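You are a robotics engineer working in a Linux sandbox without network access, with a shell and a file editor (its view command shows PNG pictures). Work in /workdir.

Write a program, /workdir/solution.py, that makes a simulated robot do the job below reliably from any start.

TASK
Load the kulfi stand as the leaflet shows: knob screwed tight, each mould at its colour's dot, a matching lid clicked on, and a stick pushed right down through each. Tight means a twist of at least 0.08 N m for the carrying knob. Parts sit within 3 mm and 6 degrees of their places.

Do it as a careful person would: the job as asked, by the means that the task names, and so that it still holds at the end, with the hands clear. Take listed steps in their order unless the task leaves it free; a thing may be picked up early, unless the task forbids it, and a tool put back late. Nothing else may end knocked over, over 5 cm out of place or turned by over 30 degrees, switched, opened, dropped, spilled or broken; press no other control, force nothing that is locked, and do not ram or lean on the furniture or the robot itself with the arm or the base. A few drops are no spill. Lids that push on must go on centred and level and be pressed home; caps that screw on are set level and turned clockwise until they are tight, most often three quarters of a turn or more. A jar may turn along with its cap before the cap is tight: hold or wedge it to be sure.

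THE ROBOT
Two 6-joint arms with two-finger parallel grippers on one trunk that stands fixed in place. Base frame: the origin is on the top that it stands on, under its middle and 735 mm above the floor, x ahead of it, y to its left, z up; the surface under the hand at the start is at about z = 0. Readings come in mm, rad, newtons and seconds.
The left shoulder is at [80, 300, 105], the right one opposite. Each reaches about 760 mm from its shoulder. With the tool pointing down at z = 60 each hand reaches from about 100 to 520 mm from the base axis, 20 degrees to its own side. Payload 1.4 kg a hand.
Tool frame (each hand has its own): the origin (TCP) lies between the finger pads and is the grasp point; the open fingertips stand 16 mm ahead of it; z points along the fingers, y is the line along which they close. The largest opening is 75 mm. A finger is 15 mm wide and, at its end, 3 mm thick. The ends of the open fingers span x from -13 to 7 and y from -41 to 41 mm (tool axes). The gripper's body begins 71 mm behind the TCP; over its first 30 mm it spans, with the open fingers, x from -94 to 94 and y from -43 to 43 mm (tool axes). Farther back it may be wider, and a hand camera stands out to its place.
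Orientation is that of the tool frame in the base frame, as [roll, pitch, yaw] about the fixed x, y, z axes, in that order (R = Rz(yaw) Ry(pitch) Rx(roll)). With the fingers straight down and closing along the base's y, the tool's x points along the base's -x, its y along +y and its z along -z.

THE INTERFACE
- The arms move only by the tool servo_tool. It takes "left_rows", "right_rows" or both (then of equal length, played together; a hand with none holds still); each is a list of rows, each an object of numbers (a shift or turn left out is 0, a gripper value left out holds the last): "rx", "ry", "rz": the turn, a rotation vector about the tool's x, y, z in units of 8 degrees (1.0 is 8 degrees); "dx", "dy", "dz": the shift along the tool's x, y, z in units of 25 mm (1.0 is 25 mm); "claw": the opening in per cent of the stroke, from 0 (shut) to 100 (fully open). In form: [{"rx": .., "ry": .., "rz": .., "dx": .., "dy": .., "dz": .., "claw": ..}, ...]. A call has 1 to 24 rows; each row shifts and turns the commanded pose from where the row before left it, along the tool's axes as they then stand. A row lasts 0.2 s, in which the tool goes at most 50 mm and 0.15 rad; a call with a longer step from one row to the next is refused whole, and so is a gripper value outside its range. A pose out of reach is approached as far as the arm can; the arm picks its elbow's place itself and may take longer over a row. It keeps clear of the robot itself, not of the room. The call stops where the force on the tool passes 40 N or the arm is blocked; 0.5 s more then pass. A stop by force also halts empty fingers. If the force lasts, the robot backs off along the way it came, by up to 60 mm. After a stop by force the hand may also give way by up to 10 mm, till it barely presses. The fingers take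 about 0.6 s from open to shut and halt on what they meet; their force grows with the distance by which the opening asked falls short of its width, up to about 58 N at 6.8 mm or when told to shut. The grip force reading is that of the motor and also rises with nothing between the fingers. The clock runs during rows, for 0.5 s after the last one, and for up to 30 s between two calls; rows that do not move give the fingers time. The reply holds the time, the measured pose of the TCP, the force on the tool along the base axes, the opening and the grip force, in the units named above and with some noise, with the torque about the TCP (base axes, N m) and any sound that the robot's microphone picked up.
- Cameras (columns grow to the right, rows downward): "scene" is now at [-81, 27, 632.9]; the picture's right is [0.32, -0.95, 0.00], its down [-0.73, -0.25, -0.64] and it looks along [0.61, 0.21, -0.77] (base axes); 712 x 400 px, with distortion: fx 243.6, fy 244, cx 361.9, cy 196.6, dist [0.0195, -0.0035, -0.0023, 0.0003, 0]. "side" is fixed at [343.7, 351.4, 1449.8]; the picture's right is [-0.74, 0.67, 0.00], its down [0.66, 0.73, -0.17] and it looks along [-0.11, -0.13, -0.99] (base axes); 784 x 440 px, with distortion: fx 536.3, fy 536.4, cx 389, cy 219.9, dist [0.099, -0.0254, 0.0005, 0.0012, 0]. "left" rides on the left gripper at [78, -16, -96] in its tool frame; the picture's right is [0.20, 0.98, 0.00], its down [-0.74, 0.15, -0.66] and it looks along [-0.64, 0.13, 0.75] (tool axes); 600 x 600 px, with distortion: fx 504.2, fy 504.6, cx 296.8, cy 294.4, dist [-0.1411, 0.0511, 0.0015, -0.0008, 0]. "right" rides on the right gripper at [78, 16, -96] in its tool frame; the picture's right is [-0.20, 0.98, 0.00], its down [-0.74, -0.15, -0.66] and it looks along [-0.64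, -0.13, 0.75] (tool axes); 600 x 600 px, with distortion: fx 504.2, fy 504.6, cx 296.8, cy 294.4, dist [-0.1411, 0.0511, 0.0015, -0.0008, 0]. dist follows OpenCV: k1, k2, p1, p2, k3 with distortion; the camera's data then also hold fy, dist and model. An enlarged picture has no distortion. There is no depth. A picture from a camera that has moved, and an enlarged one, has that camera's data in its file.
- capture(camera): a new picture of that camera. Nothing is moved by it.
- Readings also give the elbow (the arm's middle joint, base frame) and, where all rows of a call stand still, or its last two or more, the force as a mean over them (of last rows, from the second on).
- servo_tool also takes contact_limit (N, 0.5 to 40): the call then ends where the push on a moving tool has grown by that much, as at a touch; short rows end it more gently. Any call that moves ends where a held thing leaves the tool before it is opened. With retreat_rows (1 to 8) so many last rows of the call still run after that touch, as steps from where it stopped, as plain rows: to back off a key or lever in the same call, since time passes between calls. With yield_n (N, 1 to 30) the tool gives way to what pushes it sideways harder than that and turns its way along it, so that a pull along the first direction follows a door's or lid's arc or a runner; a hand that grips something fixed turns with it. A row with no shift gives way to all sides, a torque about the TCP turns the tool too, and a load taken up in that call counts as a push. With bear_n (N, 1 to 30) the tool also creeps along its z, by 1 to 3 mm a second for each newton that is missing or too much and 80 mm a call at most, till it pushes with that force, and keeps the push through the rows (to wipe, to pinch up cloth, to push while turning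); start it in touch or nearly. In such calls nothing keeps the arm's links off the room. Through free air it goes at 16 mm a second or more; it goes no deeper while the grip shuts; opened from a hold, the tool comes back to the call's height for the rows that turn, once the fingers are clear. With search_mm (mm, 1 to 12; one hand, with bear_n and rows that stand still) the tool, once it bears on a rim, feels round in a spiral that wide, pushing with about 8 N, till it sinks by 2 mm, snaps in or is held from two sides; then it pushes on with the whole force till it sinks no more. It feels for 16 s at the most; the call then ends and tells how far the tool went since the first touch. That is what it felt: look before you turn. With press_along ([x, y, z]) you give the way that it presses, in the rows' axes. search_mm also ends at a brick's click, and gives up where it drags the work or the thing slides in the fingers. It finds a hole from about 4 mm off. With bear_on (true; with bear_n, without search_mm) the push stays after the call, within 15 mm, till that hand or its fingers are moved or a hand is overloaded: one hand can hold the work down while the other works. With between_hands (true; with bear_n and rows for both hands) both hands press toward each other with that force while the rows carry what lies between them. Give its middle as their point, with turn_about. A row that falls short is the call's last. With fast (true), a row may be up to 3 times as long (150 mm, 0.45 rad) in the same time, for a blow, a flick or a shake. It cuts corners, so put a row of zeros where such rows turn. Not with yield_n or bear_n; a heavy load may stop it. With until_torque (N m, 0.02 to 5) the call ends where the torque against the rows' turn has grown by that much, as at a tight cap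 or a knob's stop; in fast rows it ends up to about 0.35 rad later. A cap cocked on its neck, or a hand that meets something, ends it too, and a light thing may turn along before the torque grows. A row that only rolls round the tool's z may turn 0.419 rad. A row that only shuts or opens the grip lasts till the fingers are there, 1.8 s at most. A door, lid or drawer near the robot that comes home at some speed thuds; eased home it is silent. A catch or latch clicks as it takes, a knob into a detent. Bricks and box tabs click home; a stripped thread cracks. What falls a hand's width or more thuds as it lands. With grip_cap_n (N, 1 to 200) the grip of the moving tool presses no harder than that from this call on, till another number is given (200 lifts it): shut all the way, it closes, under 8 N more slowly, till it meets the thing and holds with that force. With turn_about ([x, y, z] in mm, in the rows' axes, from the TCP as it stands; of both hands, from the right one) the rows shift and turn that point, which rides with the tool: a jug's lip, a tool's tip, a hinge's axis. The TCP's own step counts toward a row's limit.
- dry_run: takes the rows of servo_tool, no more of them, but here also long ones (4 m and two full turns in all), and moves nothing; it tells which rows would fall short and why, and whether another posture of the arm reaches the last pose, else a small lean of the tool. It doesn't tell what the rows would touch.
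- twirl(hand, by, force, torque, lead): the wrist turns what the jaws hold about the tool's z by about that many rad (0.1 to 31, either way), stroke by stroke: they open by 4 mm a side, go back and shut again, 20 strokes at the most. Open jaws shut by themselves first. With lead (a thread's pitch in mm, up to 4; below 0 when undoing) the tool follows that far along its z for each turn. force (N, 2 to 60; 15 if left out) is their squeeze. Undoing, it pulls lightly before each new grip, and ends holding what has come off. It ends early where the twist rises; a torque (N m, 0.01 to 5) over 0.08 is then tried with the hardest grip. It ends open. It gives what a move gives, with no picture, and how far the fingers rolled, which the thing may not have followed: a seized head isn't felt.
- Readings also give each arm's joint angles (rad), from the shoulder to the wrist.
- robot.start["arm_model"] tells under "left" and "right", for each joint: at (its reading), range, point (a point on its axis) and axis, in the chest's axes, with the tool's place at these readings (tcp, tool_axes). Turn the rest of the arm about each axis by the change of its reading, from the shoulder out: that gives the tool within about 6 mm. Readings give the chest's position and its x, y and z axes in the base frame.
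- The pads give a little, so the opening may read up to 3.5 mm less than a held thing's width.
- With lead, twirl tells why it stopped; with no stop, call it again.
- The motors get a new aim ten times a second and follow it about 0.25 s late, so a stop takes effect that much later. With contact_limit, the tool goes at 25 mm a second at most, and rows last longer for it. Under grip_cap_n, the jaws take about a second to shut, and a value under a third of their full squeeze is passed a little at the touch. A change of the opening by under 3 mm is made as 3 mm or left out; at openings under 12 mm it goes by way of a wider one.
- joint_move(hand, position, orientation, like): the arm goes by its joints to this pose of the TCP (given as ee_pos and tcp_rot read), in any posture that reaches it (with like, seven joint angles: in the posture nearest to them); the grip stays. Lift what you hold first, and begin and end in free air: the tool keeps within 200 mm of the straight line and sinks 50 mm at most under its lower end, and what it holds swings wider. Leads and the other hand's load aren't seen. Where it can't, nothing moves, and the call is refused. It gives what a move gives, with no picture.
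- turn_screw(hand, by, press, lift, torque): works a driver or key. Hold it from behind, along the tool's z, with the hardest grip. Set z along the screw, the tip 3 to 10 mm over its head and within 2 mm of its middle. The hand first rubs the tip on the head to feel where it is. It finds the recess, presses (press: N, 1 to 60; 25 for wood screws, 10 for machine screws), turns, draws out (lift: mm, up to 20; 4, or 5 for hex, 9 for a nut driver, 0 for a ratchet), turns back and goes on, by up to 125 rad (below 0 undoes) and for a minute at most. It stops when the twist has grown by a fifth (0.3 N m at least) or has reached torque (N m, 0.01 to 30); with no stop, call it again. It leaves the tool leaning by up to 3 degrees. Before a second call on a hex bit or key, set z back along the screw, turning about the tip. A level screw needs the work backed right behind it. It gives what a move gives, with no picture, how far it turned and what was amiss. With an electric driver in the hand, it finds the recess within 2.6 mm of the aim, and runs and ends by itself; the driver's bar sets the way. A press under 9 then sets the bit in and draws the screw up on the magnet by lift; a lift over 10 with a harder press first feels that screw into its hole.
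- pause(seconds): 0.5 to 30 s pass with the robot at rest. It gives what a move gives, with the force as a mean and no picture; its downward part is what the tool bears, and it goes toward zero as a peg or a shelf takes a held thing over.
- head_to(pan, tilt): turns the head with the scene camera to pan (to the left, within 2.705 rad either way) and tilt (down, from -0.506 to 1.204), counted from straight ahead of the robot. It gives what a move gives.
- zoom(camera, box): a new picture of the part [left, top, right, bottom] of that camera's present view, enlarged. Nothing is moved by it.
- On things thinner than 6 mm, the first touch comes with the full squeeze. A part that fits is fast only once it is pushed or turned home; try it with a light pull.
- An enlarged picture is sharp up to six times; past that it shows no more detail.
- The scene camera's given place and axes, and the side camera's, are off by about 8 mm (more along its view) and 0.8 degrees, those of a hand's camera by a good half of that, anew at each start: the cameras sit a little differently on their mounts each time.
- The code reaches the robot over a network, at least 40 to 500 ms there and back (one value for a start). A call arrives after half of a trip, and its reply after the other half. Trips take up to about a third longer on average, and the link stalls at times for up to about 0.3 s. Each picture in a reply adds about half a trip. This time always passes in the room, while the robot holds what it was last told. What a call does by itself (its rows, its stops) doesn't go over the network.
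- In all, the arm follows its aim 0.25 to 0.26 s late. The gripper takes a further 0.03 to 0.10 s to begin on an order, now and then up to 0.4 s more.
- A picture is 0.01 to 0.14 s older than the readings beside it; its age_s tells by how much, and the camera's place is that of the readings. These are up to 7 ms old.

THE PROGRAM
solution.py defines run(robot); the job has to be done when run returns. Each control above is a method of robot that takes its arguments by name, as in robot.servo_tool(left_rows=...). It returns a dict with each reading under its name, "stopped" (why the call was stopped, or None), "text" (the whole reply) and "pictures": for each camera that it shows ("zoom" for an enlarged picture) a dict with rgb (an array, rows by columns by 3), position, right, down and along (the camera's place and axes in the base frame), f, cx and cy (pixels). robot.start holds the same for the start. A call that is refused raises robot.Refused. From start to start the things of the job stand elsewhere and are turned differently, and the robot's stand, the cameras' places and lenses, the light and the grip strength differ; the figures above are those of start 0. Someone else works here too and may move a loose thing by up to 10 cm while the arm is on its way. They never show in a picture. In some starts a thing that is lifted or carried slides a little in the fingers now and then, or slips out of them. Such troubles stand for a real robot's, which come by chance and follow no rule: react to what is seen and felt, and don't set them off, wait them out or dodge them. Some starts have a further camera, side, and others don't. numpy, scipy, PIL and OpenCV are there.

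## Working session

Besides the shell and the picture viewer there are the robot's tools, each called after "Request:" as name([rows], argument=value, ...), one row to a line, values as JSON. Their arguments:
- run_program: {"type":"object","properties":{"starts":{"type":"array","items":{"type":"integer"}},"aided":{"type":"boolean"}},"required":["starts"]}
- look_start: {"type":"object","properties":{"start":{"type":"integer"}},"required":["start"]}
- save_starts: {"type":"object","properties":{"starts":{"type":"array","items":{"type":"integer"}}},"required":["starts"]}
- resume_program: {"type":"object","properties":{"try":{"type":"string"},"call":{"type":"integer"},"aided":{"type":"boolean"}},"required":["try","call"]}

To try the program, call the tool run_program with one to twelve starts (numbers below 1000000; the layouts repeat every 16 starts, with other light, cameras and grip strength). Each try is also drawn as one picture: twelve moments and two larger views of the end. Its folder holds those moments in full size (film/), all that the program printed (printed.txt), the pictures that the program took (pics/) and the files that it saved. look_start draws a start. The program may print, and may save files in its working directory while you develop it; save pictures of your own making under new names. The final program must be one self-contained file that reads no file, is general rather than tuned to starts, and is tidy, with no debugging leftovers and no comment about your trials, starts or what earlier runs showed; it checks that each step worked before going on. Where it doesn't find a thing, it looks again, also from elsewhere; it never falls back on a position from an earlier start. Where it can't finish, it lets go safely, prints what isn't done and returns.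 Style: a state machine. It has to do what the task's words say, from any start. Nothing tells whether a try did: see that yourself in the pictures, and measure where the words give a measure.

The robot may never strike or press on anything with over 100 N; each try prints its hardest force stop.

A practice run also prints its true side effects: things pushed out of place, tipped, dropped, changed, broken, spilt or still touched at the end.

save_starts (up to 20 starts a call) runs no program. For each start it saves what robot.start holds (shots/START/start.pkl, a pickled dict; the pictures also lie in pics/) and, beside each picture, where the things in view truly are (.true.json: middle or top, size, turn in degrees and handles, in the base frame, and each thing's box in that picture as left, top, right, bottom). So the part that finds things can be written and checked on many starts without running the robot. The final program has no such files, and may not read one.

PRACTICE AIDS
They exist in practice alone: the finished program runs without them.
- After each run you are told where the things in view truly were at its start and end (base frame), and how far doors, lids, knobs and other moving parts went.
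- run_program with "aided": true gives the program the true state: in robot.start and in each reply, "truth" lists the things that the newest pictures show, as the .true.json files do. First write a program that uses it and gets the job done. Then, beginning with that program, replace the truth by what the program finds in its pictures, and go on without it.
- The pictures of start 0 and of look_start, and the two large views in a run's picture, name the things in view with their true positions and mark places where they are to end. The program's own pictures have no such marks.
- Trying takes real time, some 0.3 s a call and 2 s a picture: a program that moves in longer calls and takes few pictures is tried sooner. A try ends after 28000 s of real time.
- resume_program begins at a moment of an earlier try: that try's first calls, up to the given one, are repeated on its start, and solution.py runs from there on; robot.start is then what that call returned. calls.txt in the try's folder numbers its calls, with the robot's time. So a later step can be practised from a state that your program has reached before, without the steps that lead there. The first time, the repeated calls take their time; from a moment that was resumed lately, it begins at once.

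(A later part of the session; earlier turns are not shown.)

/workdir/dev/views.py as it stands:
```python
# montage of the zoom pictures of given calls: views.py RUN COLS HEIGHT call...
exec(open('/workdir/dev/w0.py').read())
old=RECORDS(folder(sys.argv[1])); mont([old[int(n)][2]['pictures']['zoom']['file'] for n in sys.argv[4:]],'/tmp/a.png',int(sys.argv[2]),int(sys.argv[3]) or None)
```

```bash
cd /workdir; awk -F'|' '$1>=1095 && $1<=1200' runs/025_start25/log.txt | cut -c1-230
```

```text
1095|1562    dry_r r 3  None F None T None o None None  every row is in reach
1095|1562 settle [ -1.39   0.64 -15.11] 0.58
1096|1564    servo r 3  [369.6, -385.6, 127.2] F [3.3, -1.3, 1.1] T [0.07, 0.04, 0.03] o 39.7 0.0  
1096|1564 settle [0.1  0.35 1.92] 0.29
1097|1566    servo r 6 {'contact_limit': 22} [368.4, -384.3, 103.8] F [1.6, -1.0, 0.5] T [0.05, 0.07, -0.01] o 39.7 0.1  
1098|1566 see stick True sup 0.96 [ 370.57 -389.1    12.85] lean 0.92 d [0.74 1.46 1.27]
1098|1566 take off [-1.77  0.77 -0.27]
1098|1566 settle [1.64 0.35 1.05] 0.3
1099|1566    servo r 1  [368.6, -383.8, 103.8] F [-1.6, -0.4, 0.5] T [0.01, 0.02, 0.06] o 39.7 0.1  
1099|1566 settle [ 1.64 -0.03  1.43] 0.41
1100|1567    servo r 1  [369.9, -383.8, 104.2] F [-2.7, -0.1, -1.5] T [0.08, -0.02, 0.02] o 39.7 0.0  
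1100|1567 settle [ 0.26 -0.03  0.96] 0.24
1101|1568    servo r 1 {'grip_cap_n': 50} [370.9, -384.2, 104.9] F [-1.3, -0.4, 0.3] T [-0.01, 0.0, 0.0] o 5.4 55.0  
1102|1571    servo r 11 {'contact_limit': 22} [372.0, -383.5, 149.5] F [-5.7, 2.0, -5.6] T [-0.04, -0.14, 0.03] o 5.4 55.0  
1103|1571 see stick True sup 0.94 [ 369.13 -388.21   57.33] lean 1.76 d [-0.91  0.15 -0.92]
1103|1571 hold [-3.03 -0.32  0.49] [-27.56  -0.17 -50.23]
1103|1571 STATE insert
1104|1574    servo r 9  [323.1, -252.9, 244.1] F [3.5, -2.0, 3.3] T [0.02, -0.11, 0.17] o 5.4 55.0  
1105|1575    servo r 6  [225.5, -222.4, 220.1] F [2.7, -1.6, -2.7] T [0.13, -0.13, 0.14] o 5.4 54.9  
1106|1575 see stick True sup 0.89 [ 228.07 -225.12  127.18] lean 0.52 d [-0.24 -0.07 -0.04]
1106|1575 hold [-3.04 -0.19  0.54] [-27.92  -0.03 -50.03]
1107|1575 see register yaw 0.37 sup 0.5 [-2.15 -2.96 -0.15] lean 0.03 d [-0.66 -1.47 -0.17]
1107|1575 see pink lid False sup 0.13 [ 226.45 -225.75   97.73] lean 0.53 d [0.44 0.58 0.16]
1107|1575 settle [-1.69 -1.23 -7.69] 0.37
1108|1577    servo r 1  [221.9, -224.2, 211.9] F [0.3, 2.2, 2.4] T [-0.03, 0.05, -0.05] o 5.4 55.3  
1108|1577 settle [3.01 0.33 0.75] 0.59
1109|1578    servo r 1  [222.6, -223.4, 212.4] F [-0.2, -4.0, -3.3] T [-0.02, 0.06, 0.13] o 5.4 54.5  
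1109|1578 settle [ 1.77 -0.44  0.19] 0.33
1110|1578 see register yaw -0.11 sup 0.52 [0.87 0.88 0.21] lean 0.03 d [0.48 0.52 0.24]
1110|1578 see stick True sup 0.86 [ 224.53 -225.71  120.02] lean 0.13 d [ 0.02 -0.02  0.65]
1110|1578 hold [-2.94 -0.42  0.24] [-27.83  -0.02 -50.08]
1110|1578 centre [-1.47  1.   76.72] 0.13
1111|1579    servo r 1  [224.1, -223.2, 212.1] F [-0.2, 1.2, 1.7] T [-0.03, 0.04, -0.01] o 5.4 55.2  
1112|1579 see register yaw -0.12 sup 0.53 [ 0.66 -0.15 -0.18] lean 0.03 d [ 0.24 -0.57 -0.19]
1112|1579 see stick True sup 0.87 [ 226.79 -225.39  118.99] lean 0.86 d [ 0.03  0.04 -0.34]
1112|1579 hold [-2.22 -0.43  0.29] [-27.42  -0.02 -50.31]
1112|1579 centre [ 0.72  0.72 75.87] 0.86
1113|1580    servo r 1  [224.6, -223.4, 211.6] F [0.2, 1.5, 0.6] T [0.0, 0.03, 0.0] o 5.4 54.9  
1114|1580 see register yaw -0.11 sup 0.53 [ 0.18  0.36 -0.16] lean 0.03 d [-0.21 -0.05 -0.2 ]
1114|1580 see stick True sup 0.87 [ 226.39 -225.86  118.83] lean 0.45 d [-0.15  0.05  0.42]
1114|1580 hold [-2.49 -0.4  -0.15] [-27.62  -0.01 -50.2 ]
1114|1580 centre [ 0.34  0.46 75.91] 0.45
1115|1582    servo r 7 {'contact_limit': 22} [232.6, -220.4, 205.9] F [-3.2, -3.6, 7.9] T [-0.09, 0.15, 0.06] o 5.4 55.3  
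1116|1582 see stick True sup 0.82 [ 241.22 -221.4   114.03] lean 4.82 d [-0.28 -0.39 -0.02]
1116|1582 hold [-2.41 -0.05 -0.21] [-28.02   0.88 -49.97]
1116|1582 entered [15.34 -3.36 71.06]
1117|1599    servo r 8 {'bear_n': 10, 'press_along': [0.5559610461161167, 0.0028543281265311395, 0.8312034456211099], 'search_mm': 4} [231.8, -220.6, 203.7] F [0.1, -1.0, 14.9] T [-0.1, 0.03, -0.01] o 5.4 55.4  the right tool went
1118|1600    servo r 4 {'contact_limit': 0.5} [237.1, -218.4, 210.7] F [-0.8, 0.2, -0.7] T [0.1, -0.17, 0.02] o 5.4 55.8 stopped in row 2 (right hand): the force on the tool changed by as muc stopped in row 2 (right hand): the for
1119|1600 see stick True sup 0.5 [ 268.   -213.44   97.84] lean 17.46 d [  3.76  -0.34 -25.91]
1119|1600 see stick True sup 0.55 [ 275.77 -209.5   103.72] lean 26.56 d [ -2.09  -2.05 -25.92]
1119|1600 see stick True sup 0.92 [ 247.37 -218.83  120.18] lean 6.43 d [-0.37 -0.41  0.08]
1119|1600 hold [-2.26 -0.43 -0.51] [-36.49   0.67 -44.16]
1119|1600 entered [21.95 -4.33 77.18]
1119|1600 TROUBLE the stick did not go in
1119|1600 STATE recover
1120|1602    pause r 0 {'seconds': 1.5} [235.3, -219.0, 209.0] F [-0.8, -0.3, -0.6] T [0.09, -0.15, 0.02] o 5.4 55.5  
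1121|1602 see stick True sup 0.87 [ 243.96 -219.84  118.63] lean 5.56 d [-0.44  0.01  0.35]
1121|1602 hold [-2.35 -0.28 -0.93] [-36.68   0.63 -44.01]
1122|1604    servo r 4  [251.9, -268.4, 218.7] F [-2.9, 3.3, -2.9] T [0.03, -0.07, -0.07] o 5.4 55.0  
1123|1606    servo r 9  [232.7, -417.2, 201.5] F [0.5, 1.9, -1.1] T [-0.03, -0.04, -0.03] o 5.4 55.0  
1124|1606 see stand sup 0.49 [ 278.9  -189.56   64.34] lean 0.55
1124|1606 STATE check
1125|1608    servo r 4  [250.4, -356.1, 216.5] F [-1.4, -1.9, -4.5] T [0.0, -0.1, 0.06] o 5.4 54.7  
1126|1611    servo r 10  [198.0, -192.8, 214.3] F [1.1, -3.0, -0.1] T [0.12, -0.05, 0.1] o 5.4 55.1  
1127|1611 see register yaw 0.04 sup 0.43 [-0.32 -0.45  0.12] lean 0.04 d [-0.16 -0.19  0.17]
1128|1613    servo r 4  [216.1, -218.4, 231.4] F [-1.1, 1.0, -0.9] T [-0.05, 0.02, -0.03] o 5.4 55.3  
1129|1613 see register yaw 0.00 sup 0.48 [-0.25  0.01 -0.03] lean 0.02 d [-0.19  0.02 -0.15]
1130|1615    servo r 4  [220.9, -246.5, 214.9] F [1.9, 1.1, 4.5] T [-0.06, 0.16, -0.06] o 5.4 55.0  
1131|1615 see register yaw 0.27 sup 0.46 [-1.12  0.02 -0.44] lean 0.02 d [-0.16  1.36 -0.56]
1131|1615 see pink lid True sup 0.78 [ 339.19 -159.85   96.99] lean 0.62 d [ 0.36 -2.23  0.23]
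1131|1615 audit pink lid 1 (2.3939231459632615, -0.2537788497422717, 0.008282229354123411)
1131|1615 see stick True sup 0.87 [ 338.38 -160.44   42.79] lean 0.42 d [ 0.43 -2.22  0.48]
1131|1615 see stick True sup 0.87 [ 338.58 -159.93   42.3 ] lean 0.35 d [ 0.76 -1.81 -0.02]
1131|1615 audit stick 2 (3.1762535326007857, 0.5337552083924493, 0.004765108562346536)
1131|1615 see green lid True sup 0.73 [ 281.63 -126.31   97.37] lean 0.25 d [ 1.07 -1.01  0.29]
1131|1615 see green lid True sup 0.74 [ 281.84 -126.01   96.85] lean 0.18 d [ 1.27 -0.75 -0.24]
1131|1615 see green lid True sup 0.74 [ 281.34 -124.55   96.49] lean 0.27 d [ 0.76  0.73 -0.6 ]
1131|1615 audit green lid 3 (0.45405304148340886, -0.4647158448685822, 0.002890265210194874)
1131|1615 see stick True sup 0.94 [ 281.66 -126.3    42.73] lean 0.29 d [ 0.91 -0.95  0.44]
1131|1615 see stick True sup 0.91 [ 281.62 -126.06   42.37] lean 0.23 d [ 0.93 -0.73  0.08]
1131|1615 see stick True sup 0.86 [ 280.95 -125.53   42.06] lean 0.4 d [ 0.09 -0.01 -0.23]
1131|1615 audit stick 3 (1.3560708729963311, 0.1453875289796116, 0.002432090817083962)
1131|1615 see orange lid True sup 0.8 [ 223.45 -159.09   97.89] lean 0.74 d [ 0.37 -1.25  0.89]
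1131|1615 see orange lid True sup 0.77 [ 222.78 -158.44   97.57] lean 0.4 d [-0.29 -0.51  0.57]
1131|1615 audit orange lid 2 (3.4453039144011943, 2.458831006951783, 0.01070461437985579)
1131|1615 see stick True sup 0.93 [ 222.62 -160.08   43.23] lean 0.22 d [ 0.54 -0.97  0.39]
1131|1615 see stick True sup 0.94 [ 222.65 -159.87   43.  ] lean 0.11 d [ 0.48 -0.87  0.16]
1131|1615 see stick True sup 0.85 [ 222.27 -159.12   42.58] lean 0.07 d [ 0.02 -0.05 -0.26]
1131|1615 audit stick 3 (1.8183894324883958, 0.509601893607396, 0.0044635074023198695)
1131|1615 see pink lid True sup 0.6 [ 222.88 -225.28   97.32] lean 0.95 d [-3.3   0.4   0.36]
1131|1615 audit pink lid 1 (4.76198008750296, 1.4667373621787974, 0.01591490232682813)
1131|1615 see green lid True sup 0.75 [ 279.79 -258.3    97.83] lean 0.35 d [ 0.38 -1.58  0.81]
1131|1615 see green lid True sup 0.77 [ 279.32 -258.     97.8 ] lean 0.43 d [-0.12 -1.35  0.79]
1131|1615 see green lid True sup 0.76 [ 279.21 -256.87   97.5 ] lean 0.37 d [-0.22 -0.23  0.48]
1131|1615 audit green lid 3 (5.046669302874372, 0.8954860032011567, 0.004992425689545951)
1131|1615 see orange lid True sup 0.81 [ 339.7  -225.34   96.76] lean 0.95 d [-0.09 -1.52  0.01]
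1131|1615 see orange lid True sup 0.79 [ 339.23 -223.85   96.81] lean 0.91 d [-0.55 -0.04  0.07]
1131|1615 audit orange lid 2 (1.1974019878997888, 0.06884760965606773, 0.014095736284994352)
1131|1615 see stick True sup 0.89 [ 339.76 -225.4    42.61] lean 0.3 d [-0.05 -1.09  0.02]
1131|1615 see stick True sup 0.85 [ 339.45 -224.34   42.53] lean 0.37 d [-0.36  0.12 -0.06]
1131|1615 audit stick 2 (1.4488291158272943, 0.36504968487994915, 0.0033190650660673434)
1131|1615 see knob False sup 0.43 [ 281.54 -192.53  129.44] lean 0.34 d [ 0.03 -1.79 -0.1 ]
1131|1615 see knob False sup 0.45 [ 281.54 -192.11  129.12] lean 0.27 d [-0.07 -1.39 -0.42]
1131|1615 see knob False sup 0.48 [ 280.95 -190.61  129.02] lean 0.33 d [-0.69  0.09 -0.52]
1131|1615 STATE choose
1132|1619    servo r 7  [247.2, -121.7, 228.1] F [2.2, 1.8, 4.2] T [-0.15, 0.13, -0.11] o 5.4 54.3  
1133|1622    servo r 10  [162.5, 17.8, 129.6] F [0.0, -3.2, 0.4] T [-0.06, 0.07, 0.05] o 5.4 54.9  
1134|1627    servo r 24 {'contact_limit': 16} [166.7, 30.7, 24.0] F [-0.5, 1.8, 5.5] T [-0.22, -0.04, -0.1] o 5.1 54.6  
1135|1628    servo r 4 {'contact_limit': 0.5} [166.9, 32.2, 25.2] F [-0.3, 0.3, 0.2] T [0.09, -0.04, 0.01] o 5.1 55.3 stopped in row 1 (right hand): the force on the tool changed by as muc stopped in row 1 (right hand): the force 
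1136|1628    servo r 1  [166.2, 31.8, 25.1] F [-0.2, -0.8, -0.4] T [0.02, -0.03, 0.04] o 18.2 0.0  
1137|1631    servo r 9 {'contact_limit': 22} [166.9, 30.4, 61.6] F [0.3, 7.0, 0.2] T [-0.01, -0.08, -0.11] o 18.2 0.2  
1137|1631 TROUBLE the stick could not be set down properly
1137|1631 STATE recover
1138|1636    servo r 24 {'contact_limit': 22} [166.9, 31.6, 176.9] F [0.0, -1.3, -3.2] T [0.09, -0.07, 0.0] o 18.2 0.1  
1139|1638    servo r 3 {'contact_limit': 22} [166.1, 31.3, 189.2] F [-0.4, -1.9, -2.3] T [0.0, -0.01, 0.0] o 18.2 0.0  
1140|1642    servo r 19  [232.0, -417.5, 204.0] F [2.7, 1.3, 2.6] T [-0.04, 0.05, -0.06] o 18.2 0.0  
1141|1642 see stand sup 0.48 [ 278.86 -189.58   64.5 ] lean 0.45
1141|1642 STATE check
1142|1645    servo r 9  [233.1, -176.3, 215.0] F [1.6, 0.1, 3.0] T [-0.06, 0.07, -0.05] o 75.0 0.0  
1143|1645 see register yaw -0.76 sup 0.46 [1.97 2.5  0.89] lean 0.03 d [-0.57 -1.26  0.76]
1144|1647    servo r 7  [236.8, -210.7, 213.0] F [4.0, 0.6, 5.9] T [0.02, 0.16, -0.06] o 75.0 0.0  
1145|1647 see register yaw 0.82 sup 0.53 [-2.24 -3.88 -0.28] lean 0.02 d [ 0.46  0.17 -0.18]
1146|1649    servo r 7  [257.2, -231.9, 212.4] F [-0.3, 1.8, 0.5] T [-0.06, 0.0, -0.09] o 75.0 0.0  
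1147|1649 see register yaw -0.39 sup 0.51 [ 1.23  3.05 -0.54] lean 0.01 d [-0.09  1.15 -0.52]
1147|1649 see pink lid True sup 0.83 [ 338.55 -159.75   97.48] lean 0.82 d [-0.29 -1.88  0.62]
1147|1649 audit pink lid 1 (1.9077814635691313, 0.13780573524973505, 0.011539291283409603)
1147|1649 see stick True sup 0.94 [ 338.1  -160.33   42.87] lean 0.43 d [ 0.14 -1.79  0.46]
1147|1649 see stick True sup 0.95 [ 338.32 -159.5    42.6 ] lean 0.39 d [ 0.43 -1.06  0.19]
1147|1649 see stick True sup 0.8 [ 338.44 -158.91   42.55] lean 0.22 d [ 0.69 -0.33  0.14]
1147|1649 audit stick 3 (2.070057127354095, 0.2427915769227269, 0.0037424839415704492)
1147|1649 see green lid True sup 0.76 [ 280.91 -126.34   98.13] lean 0.28 d [ 0.16 -1.12  0.95]
1147|1649 see green lid True sup 0.76 [ 281.26 -125.69   97.  ] lean 0.34 d [ 0.5  -0.48 -0.18]
1147|1649 see green lid True sup 0.7 [ 281.19 -124.98   97.22] lean 0.55 d [0.39 0.23 0.04]
1147|1649 audit green lid 3 (0.8337167234796286, -0.04233717652828162, 0.0036048807151165337)
1147|1649 see stick True sup 0.95 [ 281.72 -126.06   42.75] lean 0.34 d [ 0.77 -0.87  0.37]
1147|1649 see stick True sup 0.87 [ 282.64 -122.01   41.14] lean 0.55 d [ 1.48  3.17 -1.24]
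1147|1649 audit stick 2 (1.265710285679733, 0.07266561074915501, 0.002937146861126019)
1147|1649 see orange lid True sup 0.82 [ 222.83 -158.03   97.4 ] lean 0.29 d [-0.2  -0.51  0.35]
1147|1649 audit orange lid 1 (4.075107787848667, 1.9225402875191335, 0.0020380972496139987)
1147|1649 see stick True sup 0.89 [ 222.64 -159.81   43.17] lean 0.25 d [ 0.62 -1.21  0.27]
1147|1649 see stick True sup 0.92 [ 222.51 -159.73   42.89] lean 0.06 d [ 0.23 -1.19 -0.  ]
1147|1649 see stick True sup 0.87 [ 222.34 -158.7    42.73] lean 0.07 d [ 0.15 -0.1  -0.16]
1147|1649 audit stick 3 (2.1906549138803038, 0.3463401801994195, 0.0025448362420267758)
1147|1649 see green lid True sup 0.84 [ 279.74 -257.94   97.63] lean 0.22 d [ 0.52  0.08 -0.17]
1147|1649 see green lid True sup 0.78 [ 279.37 -257.8    98.71] lean 0.68 d [0.01 0.19 0.91]
1147|1649 audit green lid 2 (3.991790193739453, 0.6992541808799473, 0.006583038998809663)
1147|1649 see orange lid True sup 0.82 [ 339.7  -224.79   97.61] lean 1.19 d [ 0.27 -0.7   0.81]
1147|1649 see orange lid True sup 0.77 [ 339.07 -224.1    97.2 ] lean 0.86 d [-0.31 -0.01  0.4 ]
1147|1649 audit orange lid 2 (0.30829977577214057, 0.8602534779761655, 0.017945195050869493)
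1147|1649 see stick True sup 0.82 [ 339.51 -224.96   42.93] lean 0.32 d [ 0.11 -0.31  0.27]
1147|1649 see stick True sup 0.86 [ 339.54 -224.99   43.09] lean 0.29 d [ 0.2  -0.28  0.43]
1147|1649 see stick True sup 0.88 [ 339.32 -224.39   42.91] lean 0.13 d [0.09 0.18 0.26]
1147|1649 audit stick 3 (0.1397889362007912, 0.6063466201796928, 0.0024807118246764808)
1147|1649 see knob True sup 0.74 [ 281.43 -192.24  129.74] lean 0.36 d [-0.01 -1.59  0.15]
1147|1649 see knob True sup 0.81 [ 281.49 -191.54  129.49] lean 0.45 d [ 0.01 -0.94 -0.11]
1147|1649 see knob True sup 0.75 [ 280.98 -189.98  128.86] lean 0.18 d [-0.42  0.66 -0.74]
1147|1649 audit knob 3 (0.37637762703097644, -1.815421881287513, 0.004996869465073883)
1147|1649 STATE search
1148|1655    servo r 15  [232.7, -413.4, 203.2] F [2.6, 1.2, 1.4] T [0.0, -0.03, -0.05] o 75.0 0.1  
1152|1655 see stick True sup 0.48 [386.96 299.58  46.76] lean 91.62 d [0.02 0.11 0.03]
1152|1655 see stick True sup 0.51 [386.48 299.56  46.74] lean 91.62 d [-0.01  0.08  0.01]
1152|1655 see stick True sup 0.51 [ 354.36 -314.37   45.74] lean 90.53 d [ 0.   -0.01  0.01]
1152|1655 see stick True sup 0.53 [ 354.35 -314.4    45.75] lean 90.53 d [-0.   -0.07  0.02]
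1152|1655 see stick True sup 0.54 [ 367.41 -314.22   45.99] lean 90.62 d [-0.02 -0.   -0.  ]
1152|1655 see stick True sup 0.56 [ 367.38 -314.35   45.99] lean 90.61 d [-0.05 -0.07  0.  ]
1152|1655 see stick True sup 0.48 [ 325.11 -314.32   45.75] lean 90.52 d [-2.    0.06 -0.02]
1152|1655 see stick True sup 0.51 [ 327.06 -314.37   45.76] lean 90.53 d [-0.05 -0.01 -0.01]
1152|1655 see stick True sup 0.48 [ 210.12 -314.8    44.69] lean 89.48 d [-2.    0.06 -0.02]
1152|1655 see stick True sup 0.51 [ 212.07 -314.89   44.69] lean 89.47 d [-0.05 -0.01 -0.01]
1152|1655 see stick True sup 0.54 [ 252.42 -314.8    44.74] lean 89.38 d [-0.02  0.   -0.  ]
1152|1655 see stick True sup 0.56 [ 252.39 -314.81   44.76] lean 89.39 d [-0.05 -0.07  0.  ]
1153|1676    servo r 17  [147.6, -0.7, 172.2] F [2.5, 1.3, 3.0] T [-0.13, 0.14, -0.03] o 75.0 0.0  
1155|1678    servo r 4  [146.4, -11.1, 172.5] F [-2.0, -4.1, -2.3] T [0.08, -0.05, -0.03] o 75.0 0.0  
1157|1680    servo r 8  [188.5, -29.5, 172.2] F [0.3, 3.4, 1.7] T [-0.06, 0.0, -0.1] o 75.0 0.0  
1158|1680 see stick True sup 0.99 [133.91 -52.41   6.72] lean 89.89 d [-0.42 -0.25 -0.37]
1158|1680 see stick True sup 0.99 [133.79 -53.     6.55] lean 89.98 d [-0.28 -0.93 -0.63]
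1158|1680 see stick True sup 0.97 [134.18 -52.64   6.58] lean 89.89 d [-0.27 -0.46 -0.51]
1158|1680 see stick True sup 0.92 [134.34 -52.03   6.99] lean 89.79 d [ 0.35  0.01 -0.  ]
1158|1680 see stick True sup 0.95 [134.4  -51.98   6.98] lean 89.79 d [ 0.37  0.08 -0.01]
1158|1680 see discover stick 4 sup 0.76 [134.31 -52.14   7.  ] lean 89.8
1158|1680 part green lid [ 279.78 -257.95  106.63] lean 0.22 err None
1158|1680 part green lid [ 280.71 -125.2   106.18] lean 0.57 err None
1158|1680 part orange lid [ 222.99 -157.54  106.05] lean 0.75 err None
1158|1680 part pink lid [ 338.72 -157.88  105.86] lean 0.42 err None
1158|1680 part pink lid [ 222.78 -225.16  106.32] lean 0.95 err None
1158|1680 part green mould [ 281.4  -124.49   62.04] lean 0.51 err None
1158|1680 part pink mould [ 337.84 -158.17   62.34] lean 0.58 err None
1158|1680 part orange mould [ 338.72 -224.92   61.76] lean 1.07 err None
1158|1680 part green mould [ 283.21 -255.91   61.95] lean 0.21 err None
1158|1680 part pink mould [ 226.33 -225.15   60.89] lean 1.04 err None
1158|1680 part knob [ 281.35 -190.61  146.6 ] lean 0.34 err None
1158|1680 part stick [ 222.26 -158.61  100.4 ] lean 0.17 err None
1158|1680 part stick [151.09   2.46   7.11] lean 90.02 err None
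1158|1680 part stick [ 277.51 -256.44  100.85] lean 0.18 err None
1158|1680 part stick [ 280.64 -125.34   99.88] lean 0.47 err None
1158|1680 part stick [ 339.12 -224.51  100.15] lean 0.38 err None
1158|1680 part stick [ 337.53 -158.59   99.91] lean 0.49 err None
1158|1680 part orange lid [ 339.25 -224.1   105.81] lean 0.73 err None
1158|1680 part orange mould [ 226.15 -158.92   60.5 ] lean 0.76 err None
1158|1680 STATE choose
1158|1680 STATE click
1158|1680 plan_grip pink lid cost 69.45 (7.5, 12.5, 18, 14)
1159|1690    servo r 13  [223.3, -173.2, 207.8] F [1.4, 1.5, 2.3] T [0.0, -0.01, 0.14] o 63.0 0.0  
1160|1691    servo r 6  [221.6, -221.3, 171.9] F [-1.7, 0.9, 2.4] T [-0.11, 0.1, 0.06] o 63.0 0.3  
1161|1692    servo r 1  [219.3, -222.6, 154.8] F [-0.5, 1.4, 3.6] T [-0.11, 0.14, -0.03] o 63.0 0.0  
1162|1692 see pink lid True sup 0.79 [ 222.32 -224.34   98.75] lean 0.23 d [-0.47  0.85  1.43]
1163|1692    dry_r r 1  None F None T None o None None  every row is in reach
1163|1692 settle [  0.03   1.04 -10.3 ] 0.77
1164|1694    servo r 3  [218.6, -222.5, 144.5] F [1.0, 1.2, 1.6] T [-0.02, 0.03, -0.04] o 63.0 0.0  
1164|1694 settle [0.84 1.01 0.25] 0.39
1165|1696    servo r 7 {'contact_limit': 22} [219.6, -222.5, 117.2] F [0.8, 0.7, 1.6] T [-0.04, 0.03, -0.05] o 63.0 0.0  
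1166|1696 see pink lid True sup 0.82 [ 222.54 -224.27   98.73] lean 0.18 d [ 0.25  0.06 -0.02]
1166|1696 take off [0.47 0.98 0.61]
1166|1696 settle [-0.53  0.96 -0.76] 0.64
1167|1697    servo r 1  [219.5, -221.6, 116.3] F [-0.4, -0.5, 0.4] T [-0.02, -0.06, -0.03] o 63.0 0.2  
1167|1697 settle [ 0.02 -0.15  0.45] 0.28
1168|1698    servo r 1 {'grip_cap_n': 40} [219.5, -221.2, 116.0] F [-0.5, 0.1, 0.4] T [-0.04, -0.02, -0.02] o 47.8 32.3  
1169|1701    servo r 8 {'bear_n': 25, 'press_along': [0.30689231836060243, 0.002028625742494725, 0.9517420814531848]} [223.8, -219.8, 111.2] F [-3.5, -2.2, 23.5] T [-0.22, -0.02, 0.0] o 47.8 32.5  
1170|1702    servo r 4 {'contact_limit': 0.5} [223.5, -220.8, 113.4] F [1.7, -2.2, 0.4] T [-0.01, 0.02, 0.15] o 47.7 32.6 stopped in row 2 (right hand): the force on the tool changed by as muc stopped in row 2 (right hand): the fo
1170|1702 after push True (1.7076771703164697, 0.49109443343467163, 0.06689644173467446)
1171|1703    servo r 1  [223.5, -220.6, 113.4] F [-1.7, -1.9, 0.1] T [-0.03, 0.01, -0.03] o 60.6 0.0  
1172|1705    servo r 9 {'contact_limit': 22} [224.2, -220.4, 145.6] F [-1.8, -0.3, -2.5] T [0.03, -0.06, 0.01] o 60.6 0.0  
1172|1705 STATE verify
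1173|1705 see register yaw -0.04 sup 0.46 [ 1.22 -0.08  0.44] lean 0.01 d [ 1.1  -0.25  0.36]
1173|1705 see pink lid True sup 0.74 [ 222.06 -224.27   98.45] lean 0.4 d [-5.21 -1.21  2.05]
1173|1705 seated pink lid True (6.25410722226723, 2.2169310304431455, 0.006077053528804002)
1174|1707    servo r 6  [221.1, -219.7, 171.7] F [0.3, -0.1, -0.5] T [-0.06, 0.0, 0.04] o 74.7 0.1  
1175|1707 see register yaw -0.28 sup 0.44 [ 2.18 -0.46 -0.76] lean 0.02 d [ 1.08 -1.5  -0.67]
1175|1707 see pink lid True sup 0.75 [ 222.22 -225.44   98.64] lean 0.35 d [ 0.21 -1.15  0.19]
1175|1707 seated pink lid True (7.129031381844974, 3.0721858303859015, 0.007216095128117919)
1176|1711    servo r 14  [232.1, -213.4, 193.7] F [-5.7, 1.1, -6.7] T [-0.02, -0.11, -0.07] o 74.7 0.0  
1177|1711 see register yaw 0.31 sup 0.49 [-3.52  0.52  0.15] lean 0.02 d [-2.31  1.68  0.07]
1177|1711 see pink lid True sup 0.8 [ 220.97 -224.33   98.26] lean 0.39 d [-1.22  1.   -0.38]
1177|1711 seated pink lid True (5.90797265570023, 2.6250927110008035, 0.007278750059462466)
1178|1714    servo r 7  [217.2, -225.1, 193.0] F [1.2, 0.6, 1.4] T [0.0, 0.01, 0.04] o 74.7 0.0  
1179|1714 see register yaw -0.11 sup 0.46 [ 1.21 -0.55  0.09] lean 0.01 d [ 0.74 -1.01  0.07]
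1179|1714 see pink lid True sup 0.76 [ 221.48 -225.1    98.28] lean 0.2 d [ 0.52 -0.72  0.03]
1179|1714 seated pink lid True (6.162301100813971, 2.5793591208384186, 0.006515427554145732)
1179|1714 TROUBLE the pink lid is not home
1179|1714 STATE recover
1180|1717    servo r 11  [230.8, -416.7, 203.1] F [2.5, -1.0, 2.8] T [0.1, 0.09, 0.06] o 74.7 0.1  
1181|1717 see stand sup 0.48 [ 278.97 -189.53   64.41] lean 0.55
1181|1717 STATE check
1182|1720    servo r 9  [236.6, -182.1, 211.8] F [1.4, -2.6, 0.6] T [0.1, 0.04, 0.08] o 74.7 0.1  
1183|1720 see register yaw -0.34 sup 0.48 [-0.03  1.93  0.82] lean 0.02 d [-1.16  0.23  0.72]
1184|1722    servo r 7  [236.8, -208.7, 213.9] F [3.2, 4.6, 6.3] T [-0.12, 0.11, -0.13] o 74.7 0.1  
1185|1722 see register yaw 0.57 sup 0.51 [-1.06 -2.78  0.33] lean 0.03 d [ 0.84 -0.03  0.25]
1186|1724    servo r 7  [258.7, -230.2, 212.5] F [-4.2, 1.7, -5.6] T [-0.04, -0.13, -0.1] o 74.7 0.1  
1187|1724 see register yaw -0.09 sup 0.5 [-0.2   1.48 -0.75] lean 0.0 d [-0.49  1.04 -0.76]
1187|1724 see pink lid True sup 0.81 [ 338.35 -159.48   97.48] lean 0.81 d [-0.35 -1.67  0.52]
1187|1724 audit pink lid 1 (1.681874870112649, 0.0424221652661565, 0.011466693520395818)
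1187|1724 see stick True sup 0.93 [ 337.91 -160.03   42.87] lean 0.45 d [ 0.07 -1.57  0.36]
1187|1724 see stick True sup 0.95 [ 338.5  -159.74   42.96] lean 0.36 d [ 0.83 -1.47  0.46]
1187|1724 see stick True sup 0.79 [ 338.32 -158.76   42.63] lean 0.26 d [ 0.68 -0.3   0.12]
1187|1724 audit stick 3 (2.3143439209481844, 0.5154435497399987, 0.0026195765147878198)
1187|1724 see green lid True sup 0.78 [ 280.74 -126.01   98.08] lean 0.25 d [ 0.14 -0.85  0.76]
1187|1724 see green lid True sup 0.76 [ 281.77 -125.44   97.66] lean 0.45 d [ 1.17 -0.33  0.34]
1187|1724 see green lid True sup 0.72 [ 281.02 -124.87   97.31] lean 0.56 d [ 0.38  0.29 -0.01]
1187|1724 audit green lid 3 (1.2404706889419492, 0.8983289884262078, 0.0033469136835067607)
1187|1724 see stick True sup 0.93 [ 281.51 -125.91   42.75] lean 0.34 d [ 0.69 -0.66  0.22]
1187|1724 see stick True sup 0.99 [ 284.8  -122.98   42.53] lean 0.29 d [4.06 2.19 0.  ]
1187|1724 see stick True sup 0.82 [ 280.93 -125.13   42.61] lean 0.34 d [0.11 0.21 0.08]
1187|1724 audit stick 3 (4.430314253941297, -0.3139074100114243, 0.0018273592073489403)
1187|1724 see orange lid True sup 0.82 [ 222.65 -158.03   97.57] lean 0.29 d [-0.24 -0.54  0.41]
1187|1724 audit orange lid 1 (4.103674597210044, 1.9801458565560814, 0.001484536134278768)
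1187|1724 see stick True sup 0.94 [ 222.36 -159.39   43.22] lean 0.22 d [ 0.46 -0.83  0.22]
1187|1724 see stick True sup 0.93 [ 222.49 -159.31   43.27] lean 0.29 d [ 0.56 -0.95  0.27]
1187|1724 see stick True sup 0.87 [ 222.17 -158.57   42.86] lean 0.12 d [ 0.14 -0.08 -0.14]
1187|1724 audit stick 3 (1.7005511854421593, 0.5649697509306435, 0.006796393901144762)
1187|1724 see green lid True sup 0.83 [ 279.53 -257.69   97.56] lean 0.24 d [-0.21  0.27 -0.08]
1187|1724 see green lid True sup 0.76 [ 279.32 -257.5    98.42] lean 0.82 d [-0.55  0.36  0.79]
1187|1724 audit green lid 2 (3.945398776163002, 0.6461715590771036, 0.007710784963829491)
1187|1724 see orange lid True sup 0.82 [ 339.73 -224.8    97.59] lean 1.21 d [ 0.41 -0.81  0.77]
1187|1724 see orange lid True sup 0.76 [ 338.98 -223.97   97.17] lean 0.83 d [-0.28  0.04  0.35]
1187|1724 audit orange lid 2 (0.40863532155009047, 0.8253738212869592, 0.017981386278035524)
1187|1724 see stick True sup 0.8 [ 339.29 -224.81   42.86] lean 0.32 d [ 0.02 -0.2   0.19]
1187|1724 see stick True sup 0.9 [ 339.47 -224.93   43.09] lean 0.21 d [ 0.26 -0.47  0.42]
1187|1724 see stick True sup 0.86 [ 339.19 -224.21   42.92] lean 0.12 d [0.07 0.22 0.25]
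1187|1724 audit stick 3 (0.746572108400552, 0.7668232453558232, 0.003184735812731745)
1187|1724 see knob True sup 0.76 [ 281.2  -191.87  129.75] lean 0.42 d [-0.13 -1.2   0.09]
1187|1724 see knob True sup 0.76 [ 281.67 -191.7   129.67] lean 0.42 d [ 0.33 -1.11  0.01]
1187|1724 see knob True sup 0.73 [ 280.89 -189.95  128.9 ] lean 0.15 d [-0.37  0.67 -0.76]
1187|1724 audit knob 3 (0.3531791542766045, -1.6952810299171759, 0.004339028755077448)
1187|1724 STATE choose
1187|1724 STATE click
1187|1724 plan_grip green lid cost 74.81 (7.5, 12.5, 18, 14)
1188|1728    servo r 4  [278.2, -256.6, 158.7] F [3.6, 1.5, 3.9] T [0.01, 0.18, -0.08] o 63.4 0.0  
1189|1728 see green lid True sup 0.73 [ 279.46 -257.9    97.67] lean 0.43 d [-0.16 -0.19  0.11]
1190|1728    dry_r r 3  None F None T None o None None  every row is in reach
1190|1728 settle [  0.18  -0.83 -14.47] 0.98
1191|1729    servo r 3  [278.2, -257.9, 142.7] F [2.7, -0.8, 1.8] T [0.02, 0.06, 0.02] o 63.4 0.0  
1191|1729 settle [-0.33  0.39  1.18] 0.39
1192|1731    servo r 7 {'contact_limit': 22} [278.6, -257.8, 116.8] F [1.7, 0.3, -0.1] T [0.04, 0.09, -0.01] o 63.4 0.1  
1193|1731 see green lid True sup 0.66 [ 279.83 -256.78   98.32] lean 0.25 d [0.39 1.09 0.66]
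1193|1731 take off [-0.73  0.65  0.7 ]
1193|1731 settle [-0.1   1.19 -0.42] 0.37
1194|1732    servo r 1  [278.3, -257.0, 115.7] F [1.7, -1.1, 1.8] T [0.03, 0.03, 0.03] o 63.4 0.1  
1194|1732 settle [-0.14  0.43  0.8 ] 0.45
1195|1734    servo r 1 {'grip_cap_n': 40} [278.0, -257.3, 115.9] F [-0.6, 0.1, 0.0] T [0.0, -0.02, -0.01] o 47.8 32.4  
1196|1736    servo r 8 {'bear_n': 25, 'press_along': [0.30467566112298394, 0.009477181485816687, 0.952409011166079]} [278.7, -254.5, 111.5] F [-1.9, -1.3, 21.6] T [0.01, 0.15, 0.07] o 47.8 32.9  
1197|1737    servo r 4 {'contact_limit': 0.5} [277.1, -254.6, 114.8] F [-2.4, -0.5, 0.4] T [0.03, 0.12, 0.01] o 47.8 33.1 stopped in row 2 (right hand): the force on the tool changed by as muc stopped in row 2 (right hand): the fo
1197|1737 after push True (4.293061768587191, 0.8813194417786825, 0.06651715995528013)
1198|1738    servo r 1  [277.5, -255.0, 113.6] F [-1.5, 0.1, 0.0] T [-0.02, 0.06, -0.03] o 61.0 0.0  
1199|1740    servo r 9 {'contact_limit': 22} [279.9, -254.3, 146.5] F [-1.7, 0.0, -3.2] T [0.03, -0.08, -0.01] o 61.0 0.0  
1199|1740 STATE verify
1200|1740 see register yaw 0.24 sup 0.4 [-0.53 -0.09  0.37] lean 0.0 d [0.53 1.09 0.39]
1200|1740 see green lid True sup 0.68 [ 279.16 -256.02   97.85] lean 0.89 d [-0.48 -1.68  0.03]
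1200|1740 seated green lid True (4.903678954562299, 0.5482873959667351, 0.012645363359554945)
```

```bash
cd /workdir; python3 dev/views.py 025_start25 3 520 1107 1114 1116; grep -n "pink lid\|pink mould" runs/025_start25/log.txt | awk -F'|' '{print}' | sed -n 1,400p | grep -E "seated|see pink (lid|mould) (True|False).*\[ 22" | cut -c1-200 | head -40
```

```text
675:325|596 seated pink mould True (1.32067850600333, -2.5363161362674873, 0.00898208829538351)
679:327|600 seated pink mould True (1.3069353849474674, -1.5447840196702458, 0.014472114555925529)
1108:520|874 see pink mould True sup 0.69 [ 222.8  -223.19   70.27] lean 1.88 d [ 2.6   0.37 -3.44]
1114:522|875 see pink mould True sup 0.56 [ 221.09 -226.36   68.07] lean 0.59 d [ 0.26  0.04 -0.14]
1115:522|875 see pink mould True sup 0.57 [ 221.17 -226.31   68.05] lean 0.54 d [-5.5  -2.28 -0.66]
1127:524|877 see pink mould True sup 0.6 [ 221.37 -226.     68.62] lean 0.42 d [-0.96 -0.57  0.63]
1128:524|877 see pink mould True sup 0.59 [ 221.3  -226.06   68.37] lean 0.06 d [-6.59 -2.81 -0.18]
1129:524|877 see pink mould True sup 0.57 [ 220.65 -226.34   68.45] lean 0.37 d [ 4.64  1.78 -0.07]
1140:526|880 see pink mould True sup 0.61 [ 221.41 -225.69   68.92] lean 0.39 d [0.15 0.02 0.32]
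1144:528|882 see pink mould True sup 0.66 [ 223.29 -225.01   31.76] lean 0.05 d [ 0.65  0.41 -0.87]
1159:534|889 see pink mould True sup 0.67 [ 222.04 -225.32   17.84] lean 1.43 d [-0.87 -0.37 -0.08]
1160:534|889 seated pink mould True (1.942030792068517, -2.233670411225148, 0.025195169397915683)
1387:663|1050 seated pink lid True (0.20630978687768464, 0.0957317855954507, 0.01198887385673729)
1876:906|1367 see pink lid True sup 0.79 [ 222.87 -227.11  141.27] lean 0.39 d [ 0.45 -0.71 -0.53]
1879:907|1367 see pink mould True sup 0.65 [ 221.66 -225.92   17.45] lean 1.12 d [ 0.73  0.02 -0.7 ]
1884:909|1369 see pink lid True sup 0.63 [ 222.85 -225.8   111.23] lean 0.44 d [-0.12  0.12  0.33]
1889:911|1370 see pink lid True sup 0.64 [ 222.96 -225.    110.95] lean 0.32 d [ 0.05 -0.09  0.3 ]
1894:913|1371 see pink lid True sup 0.66 [ 223.62 -224.7   109.99] lean 0.2 d [0.25 0.02 0.1 ]
1898:915|1373 see pink lid True sup 0.74 [ 223.57 -224.78  101.16] lean 0.27 d [0.02 0.52 0.24]
1910:920|1379 see pink lid True sup 0.74 [ 222.47 -225.49   98.56] lean 0.34 d [-2.29 -2.55  2.25]
1911:920|1379 seated pink lid True (1.4732235136556808, 1.1001000529804479, 0.006215221877916494)
2295:1107|1575 see pink lid False sup 0.13 [ 226.45 -225.75   97.73] lean 0.53 d [0.44 0.58 0.16]
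2362:1131|1615 see pink lid True sup 0.6 [ 222.88 -225.28   97.32] lean 0.95 d [-3.3   0.4   0.36]
2478:1162|1692 see pink lid True sup 0.79 [ 222.32 -224.34   98.75] lean 0.23 d [-0.47  0.85  1.43]
2484:1166|1696 see pink lid True sup 0.82 [ 222.54 -224.27   98.73] lean 0.18 d [ 0.25  0.06 -0.02]
2497:1173|1705 see pink lid True sup 0.74 [ 222.06 -224.27   98.45] lean 0.4 d [-5.21 -1.21  2.05]
2498:1173|1705 seated pink lid True (6.25410722226723, 2.2169310304431455, 0.006077053528804002)
2501:1175|1707 see pink lid True sup 0.75 [ 222.22 -225.44   98.64] lean 0.35 d [ 0.21 -1.15  0.19]
2502:1175|1707 seated pink lid True (7.129031381844974, 3.0721858303859015, 0.007216095128117919)
2505:1177|1711 see pink lid True sup 0.8 [ 220.97 -224.33   98.26] lean 0.39 d [-1.22  1.   -0.38]
2506:1177|1711 seated pink lid True (5.90797265570023, 2.6250927110008035, 0.007278750059462466)
2509:1179|1714 see pink lid True sup 0.76 [ 221.48 -225.1    98.28] lean 0.2 d [ 0.52 -0.72  0.03]
2510:1179|1714 seated pink lid True (6.162301100813971, 2.5793591208384186, 0.006515427554145732)
2643:1218|1766 see pink lid True sup 0.75 [ 221.25 -223.98   98.38] lean 0.3 d [-0.23  1.15  0.09]
2649:1222|1769 see pink lid True sup 0.71 [ 222.15 -224.3    98.35] lean 0.23 d [ 0.9  -0.33 -0.03]
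2662:1229|1779 see pink lid True sup 0.61 [ 221.74 -224.04   98.53] lean 0.09 d [-1.57 -3.67  0.34]
2663:1229|1779 seated pink lid True (5.612058366627943, 2.5148192382766155, 0.003291651623623594)
2666:1231|1781 see pink lid True sup 0.7 [ 221.99 -224.64   98.49] lean 0.43 d [ 0.24 -0.52 -0.04]
2667:1231|1781 seated pink lid True (6.289710445015071, 2.360460560846583, 0.010789272431047282)
2670:1233|1784 see pink lid True sup 0.77 [ 221.12 -224.2    97.99] lean 0.31 d [-0.84  0.33 -0.49]
```

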